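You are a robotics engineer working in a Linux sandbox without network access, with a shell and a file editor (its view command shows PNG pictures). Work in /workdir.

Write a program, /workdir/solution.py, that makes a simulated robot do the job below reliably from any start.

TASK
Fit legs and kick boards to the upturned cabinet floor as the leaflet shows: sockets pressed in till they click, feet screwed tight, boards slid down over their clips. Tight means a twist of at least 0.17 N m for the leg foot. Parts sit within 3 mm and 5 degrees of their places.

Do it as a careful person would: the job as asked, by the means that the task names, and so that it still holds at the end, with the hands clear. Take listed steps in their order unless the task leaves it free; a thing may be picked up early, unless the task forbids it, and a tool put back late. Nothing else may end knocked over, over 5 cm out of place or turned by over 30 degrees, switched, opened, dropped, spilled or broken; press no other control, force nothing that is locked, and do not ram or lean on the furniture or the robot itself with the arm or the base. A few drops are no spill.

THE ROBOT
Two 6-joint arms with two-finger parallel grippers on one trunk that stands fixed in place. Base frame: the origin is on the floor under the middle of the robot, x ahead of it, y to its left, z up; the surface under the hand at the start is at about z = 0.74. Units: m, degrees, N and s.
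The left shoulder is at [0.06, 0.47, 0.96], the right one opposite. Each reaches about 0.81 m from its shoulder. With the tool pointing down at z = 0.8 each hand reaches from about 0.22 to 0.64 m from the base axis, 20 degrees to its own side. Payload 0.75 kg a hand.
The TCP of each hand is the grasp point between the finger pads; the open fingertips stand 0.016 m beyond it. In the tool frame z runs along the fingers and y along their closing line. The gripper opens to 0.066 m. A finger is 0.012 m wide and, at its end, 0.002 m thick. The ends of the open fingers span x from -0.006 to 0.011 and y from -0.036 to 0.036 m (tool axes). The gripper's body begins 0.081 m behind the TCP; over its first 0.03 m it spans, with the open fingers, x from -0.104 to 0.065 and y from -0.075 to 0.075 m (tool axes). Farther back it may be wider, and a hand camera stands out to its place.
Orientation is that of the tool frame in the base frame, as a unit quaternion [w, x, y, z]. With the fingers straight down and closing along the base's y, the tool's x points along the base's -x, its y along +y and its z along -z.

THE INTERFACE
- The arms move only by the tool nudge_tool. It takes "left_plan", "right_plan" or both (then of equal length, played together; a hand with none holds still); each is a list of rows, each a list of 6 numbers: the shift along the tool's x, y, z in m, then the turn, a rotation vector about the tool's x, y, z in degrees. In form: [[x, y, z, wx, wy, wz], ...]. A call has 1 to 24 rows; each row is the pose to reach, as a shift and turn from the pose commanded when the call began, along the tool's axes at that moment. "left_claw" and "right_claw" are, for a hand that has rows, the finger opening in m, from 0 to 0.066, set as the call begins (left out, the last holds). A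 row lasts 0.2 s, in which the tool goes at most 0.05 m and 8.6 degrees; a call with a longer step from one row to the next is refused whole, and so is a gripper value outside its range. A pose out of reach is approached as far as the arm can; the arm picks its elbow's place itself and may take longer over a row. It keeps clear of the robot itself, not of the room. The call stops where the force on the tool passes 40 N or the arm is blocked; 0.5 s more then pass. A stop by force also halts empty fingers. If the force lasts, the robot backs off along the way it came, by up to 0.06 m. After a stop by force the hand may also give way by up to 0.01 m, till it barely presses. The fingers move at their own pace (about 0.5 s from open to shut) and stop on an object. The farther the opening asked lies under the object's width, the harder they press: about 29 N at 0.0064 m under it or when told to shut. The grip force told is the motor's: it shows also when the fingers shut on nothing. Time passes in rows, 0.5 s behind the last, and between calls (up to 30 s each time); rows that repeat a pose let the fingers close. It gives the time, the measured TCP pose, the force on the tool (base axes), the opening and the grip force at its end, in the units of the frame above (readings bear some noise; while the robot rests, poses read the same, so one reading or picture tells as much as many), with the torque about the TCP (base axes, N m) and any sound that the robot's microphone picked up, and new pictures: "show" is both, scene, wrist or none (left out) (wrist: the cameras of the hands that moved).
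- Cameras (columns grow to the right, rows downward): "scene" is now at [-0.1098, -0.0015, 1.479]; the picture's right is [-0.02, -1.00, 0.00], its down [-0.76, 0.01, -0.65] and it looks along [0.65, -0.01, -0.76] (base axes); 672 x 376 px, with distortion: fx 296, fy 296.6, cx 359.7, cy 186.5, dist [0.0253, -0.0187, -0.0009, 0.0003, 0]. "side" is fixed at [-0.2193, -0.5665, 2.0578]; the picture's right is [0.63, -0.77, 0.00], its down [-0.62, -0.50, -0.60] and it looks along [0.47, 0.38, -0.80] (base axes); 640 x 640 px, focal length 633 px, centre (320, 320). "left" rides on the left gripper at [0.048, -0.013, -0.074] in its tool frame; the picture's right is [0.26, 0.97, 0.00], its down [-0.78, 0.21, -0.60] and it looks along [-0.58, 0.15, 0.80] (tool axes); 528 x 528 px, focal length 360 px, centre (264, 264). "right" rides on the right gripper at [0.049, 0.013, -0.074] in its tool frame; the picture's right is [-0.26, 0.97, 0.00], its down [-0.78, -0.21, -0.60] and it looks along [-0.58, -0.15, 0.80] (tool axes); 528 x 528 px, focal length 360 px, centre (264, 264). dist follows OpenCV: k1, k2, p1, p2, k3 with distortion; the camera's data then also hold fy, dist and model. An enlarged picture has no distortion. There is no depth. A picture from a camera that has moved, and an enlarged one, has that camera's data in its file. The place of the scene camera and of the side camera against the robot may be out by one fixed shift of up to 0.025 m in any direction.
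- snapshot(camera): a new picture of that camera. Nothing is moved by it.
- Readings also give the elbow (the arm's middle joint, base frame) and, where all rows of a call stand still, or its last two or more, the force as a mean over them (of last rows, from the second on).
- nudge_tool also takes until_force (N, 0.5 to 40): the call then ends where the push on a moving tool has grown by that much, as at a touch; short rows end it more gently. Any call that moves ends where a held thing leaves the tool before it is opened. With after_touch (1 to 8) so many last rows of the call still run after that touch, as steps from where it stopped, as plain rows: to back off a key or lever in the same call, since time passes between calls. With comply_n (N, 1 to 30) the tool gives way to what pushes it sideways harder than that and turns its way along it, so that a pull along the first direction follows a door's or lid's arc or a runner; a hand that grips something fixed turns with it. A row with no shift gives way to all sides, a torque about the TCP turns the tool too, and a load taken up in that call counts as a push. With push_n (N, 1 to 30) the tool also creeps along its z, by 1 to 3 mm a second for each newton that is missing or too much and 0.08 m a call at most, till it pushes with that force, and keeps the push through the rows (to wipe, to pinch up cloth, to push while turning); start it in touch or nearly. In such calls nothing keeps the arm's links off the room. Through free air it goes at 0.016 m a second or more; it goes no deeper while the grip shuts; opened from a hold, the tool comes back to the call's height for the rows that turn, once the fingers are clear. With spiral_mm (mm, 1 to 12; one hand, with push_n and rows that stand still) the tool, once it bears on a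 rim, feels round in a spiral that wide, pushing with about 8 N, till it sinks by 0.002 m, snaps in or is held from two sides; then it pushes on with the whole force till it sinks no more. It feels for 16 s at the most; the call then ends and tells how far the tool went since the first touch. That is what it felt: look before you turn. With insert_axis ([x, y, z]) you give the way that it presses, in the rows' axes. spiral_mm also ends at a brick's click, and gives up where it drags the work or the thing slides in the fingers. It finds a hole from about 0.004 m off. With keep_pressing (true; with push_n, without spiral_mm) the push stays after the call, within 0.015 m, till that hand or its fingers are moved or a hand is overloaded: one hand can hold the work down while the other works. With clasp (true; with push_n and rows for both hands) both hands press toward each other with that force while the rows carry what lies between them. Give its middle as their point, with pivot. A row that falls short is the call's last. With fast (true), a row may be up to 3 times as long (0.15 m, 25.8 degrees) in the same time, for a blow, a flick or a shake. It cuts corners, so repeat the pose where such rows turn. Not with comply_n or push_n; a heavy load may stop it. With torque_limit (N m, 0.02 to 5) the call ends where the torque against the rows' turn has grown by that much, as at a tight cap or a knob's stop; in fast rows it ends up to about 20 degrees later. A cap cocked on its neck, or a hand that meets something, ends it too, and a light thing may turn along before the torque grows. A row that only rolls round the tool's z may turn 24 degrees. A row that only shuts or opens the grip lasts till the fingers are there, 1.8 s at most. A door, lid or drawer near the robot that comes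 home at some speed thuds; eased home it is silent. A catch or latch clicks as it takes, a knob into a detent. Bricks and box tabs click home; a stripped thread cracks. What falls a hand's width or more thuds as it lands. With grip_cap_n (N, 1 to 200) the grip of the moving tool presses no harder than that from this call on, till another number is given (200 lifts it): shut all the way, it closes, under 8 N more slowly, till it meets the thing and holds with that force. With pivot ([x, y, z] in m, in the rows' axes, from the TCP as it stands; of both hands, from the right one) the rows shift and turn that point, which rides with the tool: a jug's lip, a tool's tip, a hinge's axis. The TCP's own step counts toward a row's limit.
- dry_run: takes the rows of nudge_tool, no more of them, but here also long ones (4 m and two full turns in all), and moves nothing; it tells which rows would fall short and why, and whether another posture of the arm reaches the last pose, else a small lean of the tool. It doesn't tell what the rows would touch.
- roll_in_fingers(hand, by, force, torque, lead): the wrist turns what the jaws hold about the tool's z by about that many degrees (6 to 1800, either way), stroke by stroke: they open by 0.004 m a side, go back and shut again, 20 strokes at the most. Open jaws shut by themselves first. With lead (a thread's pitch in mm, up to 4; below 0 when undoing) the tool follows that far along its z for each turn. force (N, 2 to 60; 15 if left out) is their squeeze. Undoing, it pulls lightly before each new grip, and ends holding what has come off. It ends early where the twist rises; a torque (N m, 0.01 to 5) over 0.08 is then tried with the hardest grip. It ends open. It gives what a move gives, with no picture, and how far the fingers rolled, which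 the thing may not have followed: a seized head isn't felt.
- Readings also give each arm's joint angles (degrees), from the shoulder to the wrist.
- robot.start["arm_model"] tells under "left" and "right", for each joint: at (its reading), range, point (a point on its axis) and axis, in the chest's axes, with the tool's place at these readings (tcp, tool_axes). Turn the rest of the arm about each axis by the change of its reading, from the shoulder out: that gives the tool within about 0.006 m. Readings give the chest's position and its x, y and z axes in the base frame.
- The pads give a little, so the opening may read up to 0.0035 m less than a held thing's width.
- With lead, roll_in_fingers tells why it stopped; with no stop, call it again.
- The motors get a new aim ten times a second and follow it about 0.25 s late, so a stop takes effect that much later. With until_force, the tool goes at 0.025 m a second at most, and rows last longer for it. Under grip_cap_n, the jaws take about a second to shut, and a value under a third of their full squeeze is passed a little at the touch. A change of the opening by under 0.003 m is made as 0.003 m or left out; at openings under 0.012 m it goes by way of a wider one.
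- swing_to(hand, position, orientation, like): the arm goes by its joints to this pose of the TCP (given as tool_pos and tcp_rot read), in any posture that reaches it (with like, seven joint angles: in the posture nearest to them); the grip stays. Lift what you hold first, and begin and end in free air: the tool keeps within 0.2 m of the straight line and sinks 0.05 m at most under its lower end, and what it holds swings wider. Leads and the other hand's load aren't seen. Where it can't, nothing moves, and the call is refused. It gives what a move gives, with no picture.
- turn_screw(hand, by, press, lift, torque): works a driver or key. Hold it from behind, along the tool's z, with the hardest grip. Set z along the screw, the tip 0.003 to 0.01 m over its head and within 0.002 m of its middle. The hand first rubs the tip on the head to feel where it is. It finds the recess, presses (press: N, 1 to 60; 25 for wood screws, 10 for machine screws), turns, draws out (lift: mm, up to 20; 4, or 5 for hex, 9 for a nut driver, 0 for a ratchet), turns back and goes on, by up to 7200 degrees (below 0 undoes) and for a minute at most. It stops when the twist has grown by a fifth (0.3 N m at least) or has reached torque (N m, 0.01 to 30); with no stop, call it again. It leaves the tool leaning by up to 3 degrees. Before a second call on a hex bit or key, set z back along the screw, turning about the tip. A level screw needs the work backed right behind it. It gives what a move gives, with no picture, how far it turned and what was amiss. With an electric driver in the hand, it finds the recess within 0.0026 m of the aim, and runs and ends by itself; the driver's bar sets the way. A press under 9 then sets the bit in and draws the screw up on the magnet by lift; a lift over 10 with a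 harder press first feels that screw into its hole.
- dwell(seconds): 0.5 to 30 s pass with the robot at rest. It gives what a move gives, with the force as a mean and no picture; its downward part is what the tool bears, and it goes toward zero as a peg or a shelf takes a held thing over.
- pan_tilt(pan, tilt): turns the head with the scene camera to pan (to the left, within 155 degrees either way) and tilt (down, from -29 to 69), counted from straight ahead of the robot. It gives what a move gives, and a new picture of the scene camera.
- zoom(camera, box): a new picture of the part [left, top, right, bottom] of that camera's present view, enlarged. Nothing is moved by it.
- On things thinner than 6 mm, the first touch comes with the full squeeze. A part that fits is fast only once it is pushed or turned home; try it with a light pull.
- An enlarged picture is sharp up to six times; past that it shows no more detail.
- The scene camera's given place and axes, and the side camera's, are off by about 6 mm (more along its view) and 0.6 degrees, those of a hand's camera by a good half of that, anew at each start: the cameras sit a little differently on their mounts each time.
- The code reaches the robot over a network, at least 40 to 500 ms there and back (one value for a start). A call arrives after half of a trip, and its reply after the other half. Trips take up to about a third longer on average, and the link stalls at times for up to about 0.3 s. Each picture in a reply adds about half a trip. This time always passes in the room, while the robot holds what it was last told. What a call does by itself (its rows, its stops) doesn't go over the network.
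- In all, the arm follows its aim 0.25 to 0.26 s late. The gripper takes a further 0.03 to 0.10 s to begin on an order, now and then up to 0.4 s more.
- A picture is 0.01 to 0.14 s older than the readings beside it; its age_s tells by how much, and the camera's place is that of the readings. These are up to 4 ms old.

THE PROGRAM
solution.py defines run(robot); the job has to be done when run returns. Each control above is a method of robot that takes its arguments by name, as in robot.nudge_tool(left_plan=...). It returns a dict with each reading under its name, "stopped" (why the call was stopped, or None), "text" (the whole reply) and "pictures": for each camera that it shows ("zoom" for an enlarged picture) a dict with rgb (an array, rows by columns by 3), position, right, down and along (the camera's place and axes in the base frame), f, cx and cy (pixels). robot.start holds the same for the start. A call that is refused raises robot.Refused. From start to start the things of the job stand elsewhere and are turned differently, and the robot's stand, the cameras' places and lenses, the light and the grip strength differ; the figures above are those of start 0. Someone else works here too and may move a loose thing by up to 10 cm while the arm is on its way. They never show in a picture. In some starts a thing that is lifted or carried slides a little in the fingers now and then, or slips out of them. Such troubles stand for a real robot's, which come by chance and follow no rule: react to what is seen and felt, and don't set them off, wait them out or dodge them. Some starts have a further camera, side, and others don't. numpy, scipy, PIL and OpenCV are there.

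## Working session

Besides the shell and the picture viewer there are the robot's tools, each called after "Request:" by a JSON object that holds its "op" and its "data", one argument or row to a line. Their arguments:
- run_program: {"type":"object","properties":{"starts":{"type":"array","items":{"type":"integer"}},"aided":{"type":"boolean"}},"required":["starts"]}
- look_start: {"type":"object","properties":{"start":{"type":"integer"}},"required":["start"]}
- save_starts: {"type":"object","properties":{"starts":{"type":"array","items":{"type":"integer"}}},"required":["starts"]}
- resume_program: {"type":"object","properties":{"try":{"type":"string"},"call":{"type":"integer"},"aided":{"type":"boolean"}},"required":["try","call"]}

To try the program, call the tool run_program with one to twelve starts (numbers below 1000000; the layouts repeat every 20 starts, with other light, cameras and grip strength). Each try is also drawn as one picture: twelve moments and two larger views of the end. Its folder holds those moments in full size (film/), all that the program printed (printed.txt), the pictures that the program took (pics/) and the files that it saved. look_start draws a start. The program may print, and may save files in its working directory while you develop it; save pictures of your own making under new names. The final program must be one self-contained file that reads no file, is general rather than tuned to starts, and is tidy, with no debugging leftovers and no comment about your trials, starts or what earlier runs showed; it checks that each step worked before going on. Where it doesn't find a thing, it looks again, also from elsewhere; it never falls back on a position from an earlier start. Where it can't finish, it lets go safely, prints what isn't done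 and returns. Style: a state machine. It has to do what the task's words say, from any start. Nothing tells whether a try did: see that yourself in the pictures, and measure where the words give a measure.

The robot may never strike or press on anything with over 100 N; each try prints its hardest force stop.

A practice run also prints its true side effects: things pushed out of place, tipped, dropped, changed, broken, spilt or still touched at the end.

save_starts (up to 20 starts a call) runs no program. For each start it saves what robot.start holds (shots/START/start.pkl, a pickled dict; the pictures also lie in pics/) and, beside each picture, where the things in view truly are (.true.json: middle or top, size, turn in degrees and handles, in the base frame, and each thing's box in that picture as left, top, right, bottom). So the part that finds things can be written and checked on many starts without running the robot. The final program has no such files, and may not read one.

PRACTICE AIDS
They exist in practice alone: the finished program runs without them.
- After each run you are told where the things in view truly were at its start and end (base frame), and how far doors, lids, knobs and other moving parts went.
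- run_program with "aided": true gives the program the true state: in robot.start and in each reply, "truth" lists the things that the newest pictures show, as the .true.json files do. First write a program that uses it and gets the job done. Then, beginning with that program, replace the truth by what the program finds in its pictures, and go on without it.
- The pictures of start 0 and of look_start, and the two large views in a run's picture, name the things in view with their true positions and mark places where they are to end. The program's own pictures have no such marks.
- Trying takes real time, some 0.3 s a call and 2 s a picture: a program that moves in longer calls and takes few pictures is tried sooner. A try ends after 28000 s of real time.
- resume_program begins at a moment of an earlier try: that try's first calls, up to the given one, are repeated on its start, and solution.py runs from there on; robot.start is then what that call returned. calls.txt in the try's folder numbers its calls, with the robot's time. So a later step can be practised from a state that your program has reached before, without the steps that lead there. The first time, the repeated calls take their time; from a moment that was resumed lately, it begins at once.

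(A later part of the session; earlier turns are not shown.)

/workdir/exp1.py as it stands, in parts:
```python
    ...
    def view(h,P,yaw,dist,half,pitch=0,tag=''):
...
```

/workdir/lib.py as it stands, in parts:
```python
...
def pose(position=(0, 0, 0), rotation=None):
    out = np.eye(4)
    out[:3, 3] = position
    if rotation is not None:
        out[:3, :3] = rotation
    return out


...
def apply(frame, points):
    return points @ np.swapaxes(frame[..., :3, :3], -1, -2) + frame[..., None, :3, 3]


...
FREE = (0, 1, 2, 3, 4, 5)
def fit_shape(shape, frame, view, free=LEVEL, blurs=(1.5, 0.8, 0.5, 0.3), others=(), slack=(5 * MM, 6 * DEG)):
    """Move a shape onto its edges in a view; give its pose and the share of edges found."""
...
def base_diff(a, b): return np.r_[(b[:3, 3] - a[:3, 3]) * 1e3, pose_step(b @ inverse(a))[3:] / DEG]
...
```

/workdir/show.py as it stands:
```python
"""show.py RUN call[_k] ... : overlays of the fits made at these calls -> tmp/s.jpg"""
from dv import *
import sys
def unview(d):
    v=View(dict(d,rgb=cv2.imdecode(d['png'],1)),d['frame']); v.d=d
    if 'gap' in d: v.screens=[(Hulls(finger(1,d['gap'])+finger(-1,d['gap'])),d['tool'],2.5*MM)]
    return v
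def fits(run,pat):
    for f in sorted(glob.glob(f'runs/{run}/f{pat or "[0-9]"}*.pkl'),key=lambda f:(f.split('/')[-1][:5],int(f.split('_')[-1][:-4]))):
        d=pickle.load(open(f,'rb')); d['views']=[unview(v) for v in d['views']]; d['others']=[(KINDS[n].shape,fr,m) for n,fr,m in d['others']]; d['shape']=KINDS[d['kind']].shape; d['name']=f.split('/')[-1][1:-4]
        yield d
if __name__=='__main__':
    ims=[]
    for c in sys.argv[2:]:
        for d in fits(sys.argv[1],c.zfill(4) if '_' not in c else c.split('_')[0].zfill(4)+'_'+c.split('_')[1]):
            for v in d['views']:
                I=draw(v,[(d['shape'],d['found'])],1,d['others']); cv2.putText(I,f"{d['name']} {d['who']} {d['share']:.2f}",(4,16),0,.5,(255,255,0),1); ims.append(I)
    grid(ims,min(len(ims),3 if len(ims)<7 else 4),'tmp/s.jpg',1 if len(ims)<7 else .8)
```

```bash
cd /workdir && for r in 1 6; do awk -F'[][]' '$2<=216' runs/027_start$r/o.txt | grep "entry\|F1\|F3\|F24\|snap" | cut -c1-100; done | head -70
```

```text
[76]   entry [ 0.15  0.03  0.33 -0.07] tilt 1 [-31.  55.  52.   1.  73. -32.]
[78]     to -5.5 F1: [ 0.1 -0.  -3.5  0.2  0.   0. ] [-3.  2.  5.]
[79]     to -4.0 F3: [ 0.  -0.  -5.2  0.2  0.2  0. ] [-3.  1.  7.]
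[80]     to 0.0 F12: [  0.2   0.2 -10.1   0.4   0.2   0. ] [ 2. -1. 14.]
[81]    !! nudge_tool snap None
[81]     to 0.0 F18: [  0.3   0.2 -11.    0.4   0.2   0. ] [ 1. -2. 19.]
[102]   entry [ 0.29 -0.13  0.52  0.06] tilt 41 [-53.  62.  48.  42.  51. 104.]
[105]     to -5.5 F1: [ 0.3  0.3 -3.9  0.2 -0.2  0.3] [-5.  7.  4.]
[106]     to -4.0 F3: [ 0.5  0.3 -6.1  0.4 -0.3  0.1] [-6.  8.  7.]
[107]     to 0.0 F12: [ 0.7  0.3 -9.3  0.5 -0.3  0.1] [-7.  8. 18.]
[108]     to 0.0 F18: [ 0.7  0.4 -9.8  0.5 -0.4  0.2] [-3.  4. 20.]
[109]    !! nudge_tool snap None
[109]     to 0.0 F24: [  0.6   0.4 -13.4   0.3  -0.2   0.2] [ 1. -0. 23.]
[129]   entry [ 0.52  0.25  0.35 -0.06] tilt 0 [-39.  34.  92.   0.  54. -40.]
[131]     to -5.5 F1: [ 0.6  0.3 -3.3 -0.  -0.2  0.1] [0. 0. 5.]
[132]     to -4.0 F3: [ 0.6  0.2 -5.4 -0.2 -0.4  0.1] [-0.  0.  8.]
[133]    !! nudge_tool snap None
[133]     to 0.0 F12: [  0.5   0.5 -11.   -0.2  -0.6   0.1] [-0.  0. 13.]
[155]   entry [ 0.44 -0.11  0.   -0.  ] tilt 40 [-64.  48.  78.  52.  48.  80.]
[157]     to -5.5 F1: [ 0.4  0.2 -3.5 -0.2 -0.2  0.1] [-2.  5.  5.]
[158]     to -4.0 F3: [ 0.3  0.  -5.  -0.4 -0.3 -0.1] [-3.  4.  8.]
[159]    !! nudge_tool snap None
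[159]     to 0.0 F12: [ 0.4  0.1 -9.9 -0.4 -0.4  0. ] [-2.  3. 14.]
[179]   entry [ 0.38  0.14  1.14 -0.12] tilt 1 [-30.  51.  49.  -0.  80. -31.]
[181]     to -5.5 F1: [-0.1 -0.4 -5.7 -0.1 -0.1 -0.1] [1. 0. 1.]
[183]     to 0.0 F3: [ -0.2  -0.6 -25.2   0.   -0.   -0.2] [ 2. -2.  6.]
[203]   entry [-0.37  0.11  1.29 -0.07] tilt 36 [-52.  59.  40.  33.  61. -65.]
[206]     to -5.5 F1: [ 1.5 -0.5 -3.4 -0.1 -0.3  0.2] [ 0. -1.  5.]
[207]     to -4.0 F3: [ 1.4 -0.5 -5.5  0.1 -0.4  0.1] [-4.  5.  6.]
[211]     to 0.0 F3: [  1.7  -0.2 -24.5  -0.1   0.1   0. ] [-2.  4.  4.]
[75]   entry [-0.12  0.08 -0.01  0.02] tilt 5 [-36.  58.  45.   4.  73. -38.]
[78]     to -5.5 F1: [ 0.5 -0.4 -4.  -0.1 -0.1  0. ] [ 1. -0.  4.]
[79]     to -4.0 F3: [ 0.5 -0.5 -5.3 -0.1 -0.2 -0. ] [-1. -1.  6.]
[80]     to 0.0 F12: [ 0.6 -0.5 -8.8 -0.2 -0.3 -0.2] [-2.  1. 15.]
[81]    !! nudge_tool snap None
[81]     to 0.0 F18: [  0.7  -0.4 -12.5  -0.2  -0.2  -0.2] [-3.  1. 18.]
[122]   entry [ 0.13 -0.6   0.04 -0.04] tilt 30 [ 48.  61.  46. -25.  56.  59.]
[125]     to -5.5 F1: [ 3.6  2.8  0.   0.4 -0.9  0.3] [3. 3. 7.]
[126]     to -5.5 F1: [ 0.6  1.8  0.   0.6 -0.4 -0.5] [-2. -2.  6.]
[127]     to -5.5 F1: [ 0.1  0.5 -0.9  0.4 -0.6  0.2] [3. 0. 2.]
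[128]     to -5.5 F1: [ 0.4  0.2 -1.4  0.6 -0.4  0. ] [-0. -0.  3.]
[129]     to -5.5 F1: [-0.7 -0.7 -2.5  0.4 -0.2 -0.2] [-1. -2.  4.]
[130]     to -4.0 F3: [-0.7 -0.5 -5.7  0.8 -0.4 -0.2] [4. 4. 7.]
[131]     to 0.0 F12: [-0.5 -0.6 -8.3  1.1 -0.7 -0.3] [-2. -3. 13.]
[132]     to 0.0 F18: [ -0.4  -0.4 -10.7   1.7  -1.   -0.1] [ 6.  6. 16.]
[133]    !! nudge_tool snap None
[133]     to 0.0 F24: [ -0.1  -0.3 -11.3   2.4  -1.1  -0.1] [ 8.  7. 22.]
[152]   entry [ 0.38 -0.14  0.13  0.02] tilt 0 [-43.  39.  83.   0.  58. -44.]
[155]     to -5.5 F1: [ 1.9 -1.  -0.4 -0.2 -0.1  0.2] [ 0.  1. 11.]
[156]     to -5.5 F1: [ 0.3 -0.4 -2.6 -0.3 -0.2  0. ] [0. 0. 4.]
[157]     to -4.0 F3: [ 0.4 -0.2 -3.9 -0.4 -0.3  0.1] [-1.  0.  7.]
[158]     to -5.5 F1: [ 0.4 -0.2 -2.9 -0.2 -0.1  0.1] [0. 1. 4.]
[159]     to -4.0 F3: [ 0.5 -0.4 -5.6 -0.5 -0.5  0.1] [ 0. -0.  7.]
[160]     to 0.0 F12: [ 0.7 -0.2 -9.8 -0.8 -0.7  0.1] [-0. -0. 15.]
[161]    !! nudge_tool snap None
[161]     to 0.0 F18: [  0.6  -0.2 -10.9  -0.9  -0.9   0.1] [ 2. -1. 17.]
[200]   entry [-0.26 -0.16  0.23 -0.05] tilt 0 [ 50.  54.  54.   2.  72. -40.]
[203]     to -5.5 F1: [ 0.  -0.2 -2.4  0.2 -0.4  0.1] [-1. -2.  4.]
[204]     to -4.0 F3: [-0.  -0.1 -3.4  0.3 -0.4  0.1] [-1. -0.  6.]
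[205]     to -5.5 F1: [-0.3 -0.5 -2.9 -0.  -0.   0.1] [-2. -3.  6.]
[206]     to -4.0 F3: [-0.  -0.5 -4.7  0.1 -0.1  0.1] [-0. -1.  7.]
[207]    !! nudge_tool snap None
[207]     to 0.0 F12: [  0.1  -0.4 -10.1   0.4  -0.3   0.1] [-3. -2. 16.]
```

```bash
cd /workdir && cat > t1.py <<'EOF'
from show import *
def lean(shape,view,frame,others):
    f,s=fit_shape(shape,frame,view,FREE,(2,1.5,1,.5),others)
    drop=apply(frame,shape.corners)[:,2].min()-apply(f,shape.corners)[:,2].min(); ray=f[:3,3]-view.eye
    f2,s2=fit_shape(shape,pose(ray*drop/ray[2])@f,view,others=others)
    return f2,s2,drop
for run in sys.argv[1:]:
  for d in fits(run,''):
    if d['who']!='sight': continue
    v=d['views'][0]; f,s,drop=lean(d['shape'],v,d['found'],d['others'])
    if d['kind']=='foot' or s>d['share']+.02: print(d['name'],d['kind'],f"{d['share']:.2f} -> {s:.2f} drop {drop*1e3:.1f} z {d['found'][2,3]*1e3:.0f}",base_diff(d['found'],f).round(1))
EOF
python3 t1.py 027_start1 | head -40
```

```text
0247_31 post 0.79 -> 0.82 drop -0.0 z 740 [ 0.2 -0.2  0.1 -0.2 -0.3  0.1]
0298_41 clip 0.86 -> 0.89 drop -0.0 z 740 [ 0.  -0.   0.3  0.4 -0.2 -0. ]
0358_51 clip 0.83 -> 0.86 drop 0.1 z 740 [-0.1 -0.   0.2  0.4 -0.4  0.1]
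0387_56 foot 0.40 -> 0.56 drop -1.5 z 740 [ 2.3  1.   0.6  1.4 -3.4 -1.2]
0389_57 foot 0.39 -> 0.55 drop -1.4 z 740 [ 2.   1.   0.7  1.5 -3.5 -1.4]
0474_67 foot 0.64 -> 0.58 drop -1.4 z 748 [-0.8  0.3  0.2  0.5  0.9 -0.4]
0476_68 foot 0.61 -> 0.55 drop -1.3 z 748 [-0.8  0.3  0.2  0.4  0.9  2.6]
0478_69 foot 0.64 -> 0.59 drop -1.2 z 748 [-0.8  0.3  0.2  0.4  0.9  2.3]
0480_70 foot 0.62 -> 0.52 drop -1.5 z 748 [-0.8  0.3  0.2  0.3  1.1  5.9]
0482_71 foot 0.64 -> 0.59 drop -1.4 z 748 [-0.8  0.4  0.2  0.5  0.8 -0.1]
0484_72 foot 0.62 -> 0.55 drop -1.2 z 748 [-0.8  0.4  0.2  0.5  0.9  1.2]
0486_73 foot 0.63 -> 0.57 drop -1.3 z 748 [-0.8  0.3  0.2  0.4  0.8  0.7]
0593_93 foot 0.59 -> 0.55 drop -1.3 z 748 [-0.5  0.5  0.1  0.4  0.5  0.6]
0595_94 foot 0.65 -> 0.61 drop -0.8 z 748 [-0.7  0.4  0.1  0.3  0.8  1.9]
0597_95 foot 0.64 -> 0.57 drop -1.0 z 748 [-0.7  0.4  0.1  0.4  0.7  1.6]
0599_96 foot 0.63 -> 0.58 drop -1.0 z 748 [-0.6  0.4  0.1  0.4  0.6  3.2]
0700_107 foot 0.32 -> 0.62 drop -0.9 z 740 [-4.   0.7  0.9  1.2  5.1  1. ]
0717_108 foot 0.41 -> 0.63 drop -0.9 z 740 [-2.5  0.1  0.8  0.8  4.8 -1.2]
0719_109 foot 0.35 -> 0.62 drop -1.2 z 740 [-3.7  0.   0.9  1.   4.8  1.9]
0735_110 foot 0.42 -> 0.65 drop -0.8 z 740 [-2.6  0.   0.8  0.8  4.7 -1. ]
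0738_111 foot 0.33 -> 0.61 drop -1.1 z 740 [-3.3  1.4  1.   1.6  5.3 -0.2]
0755_112 foot 0.12 -> 0.16 drop 10.0 z 778 [-0.6 -1.   3.4  2.5  9.1 -5.5]
0772_113 foot 0.23 -> 0.24 drop 8.7 z 749 [-0.2 -0.   0.2 -5.5 -1.   3.7]
0802_114 foot 0.40 -> 0.64 drop -1.1 z 740 [-2.7 -0.1  0.8  0.6  4.6  0.5]
0804_115 foot 0.42 -> 0.60 drop -1.3 z 740 [ -2.1  -0.3   0.8   0.3   4.8 -12.5]
0806_116 foot 0.36 -> 0.57 drop -1.2 z 740 [-2.5 -0.5  0.8  0.7  4.5  6.6]
0914_117 foot 0.78 -> 0.82 drop -0.4 z 740 [-3.   0.7  0.9  1.3  4.8 -0.5]
0919_118 foot 0.59 -> 0.64 drop -1.2 z 740 [-3.8  1.   1.1  1.7  6.1 -0.5]
```

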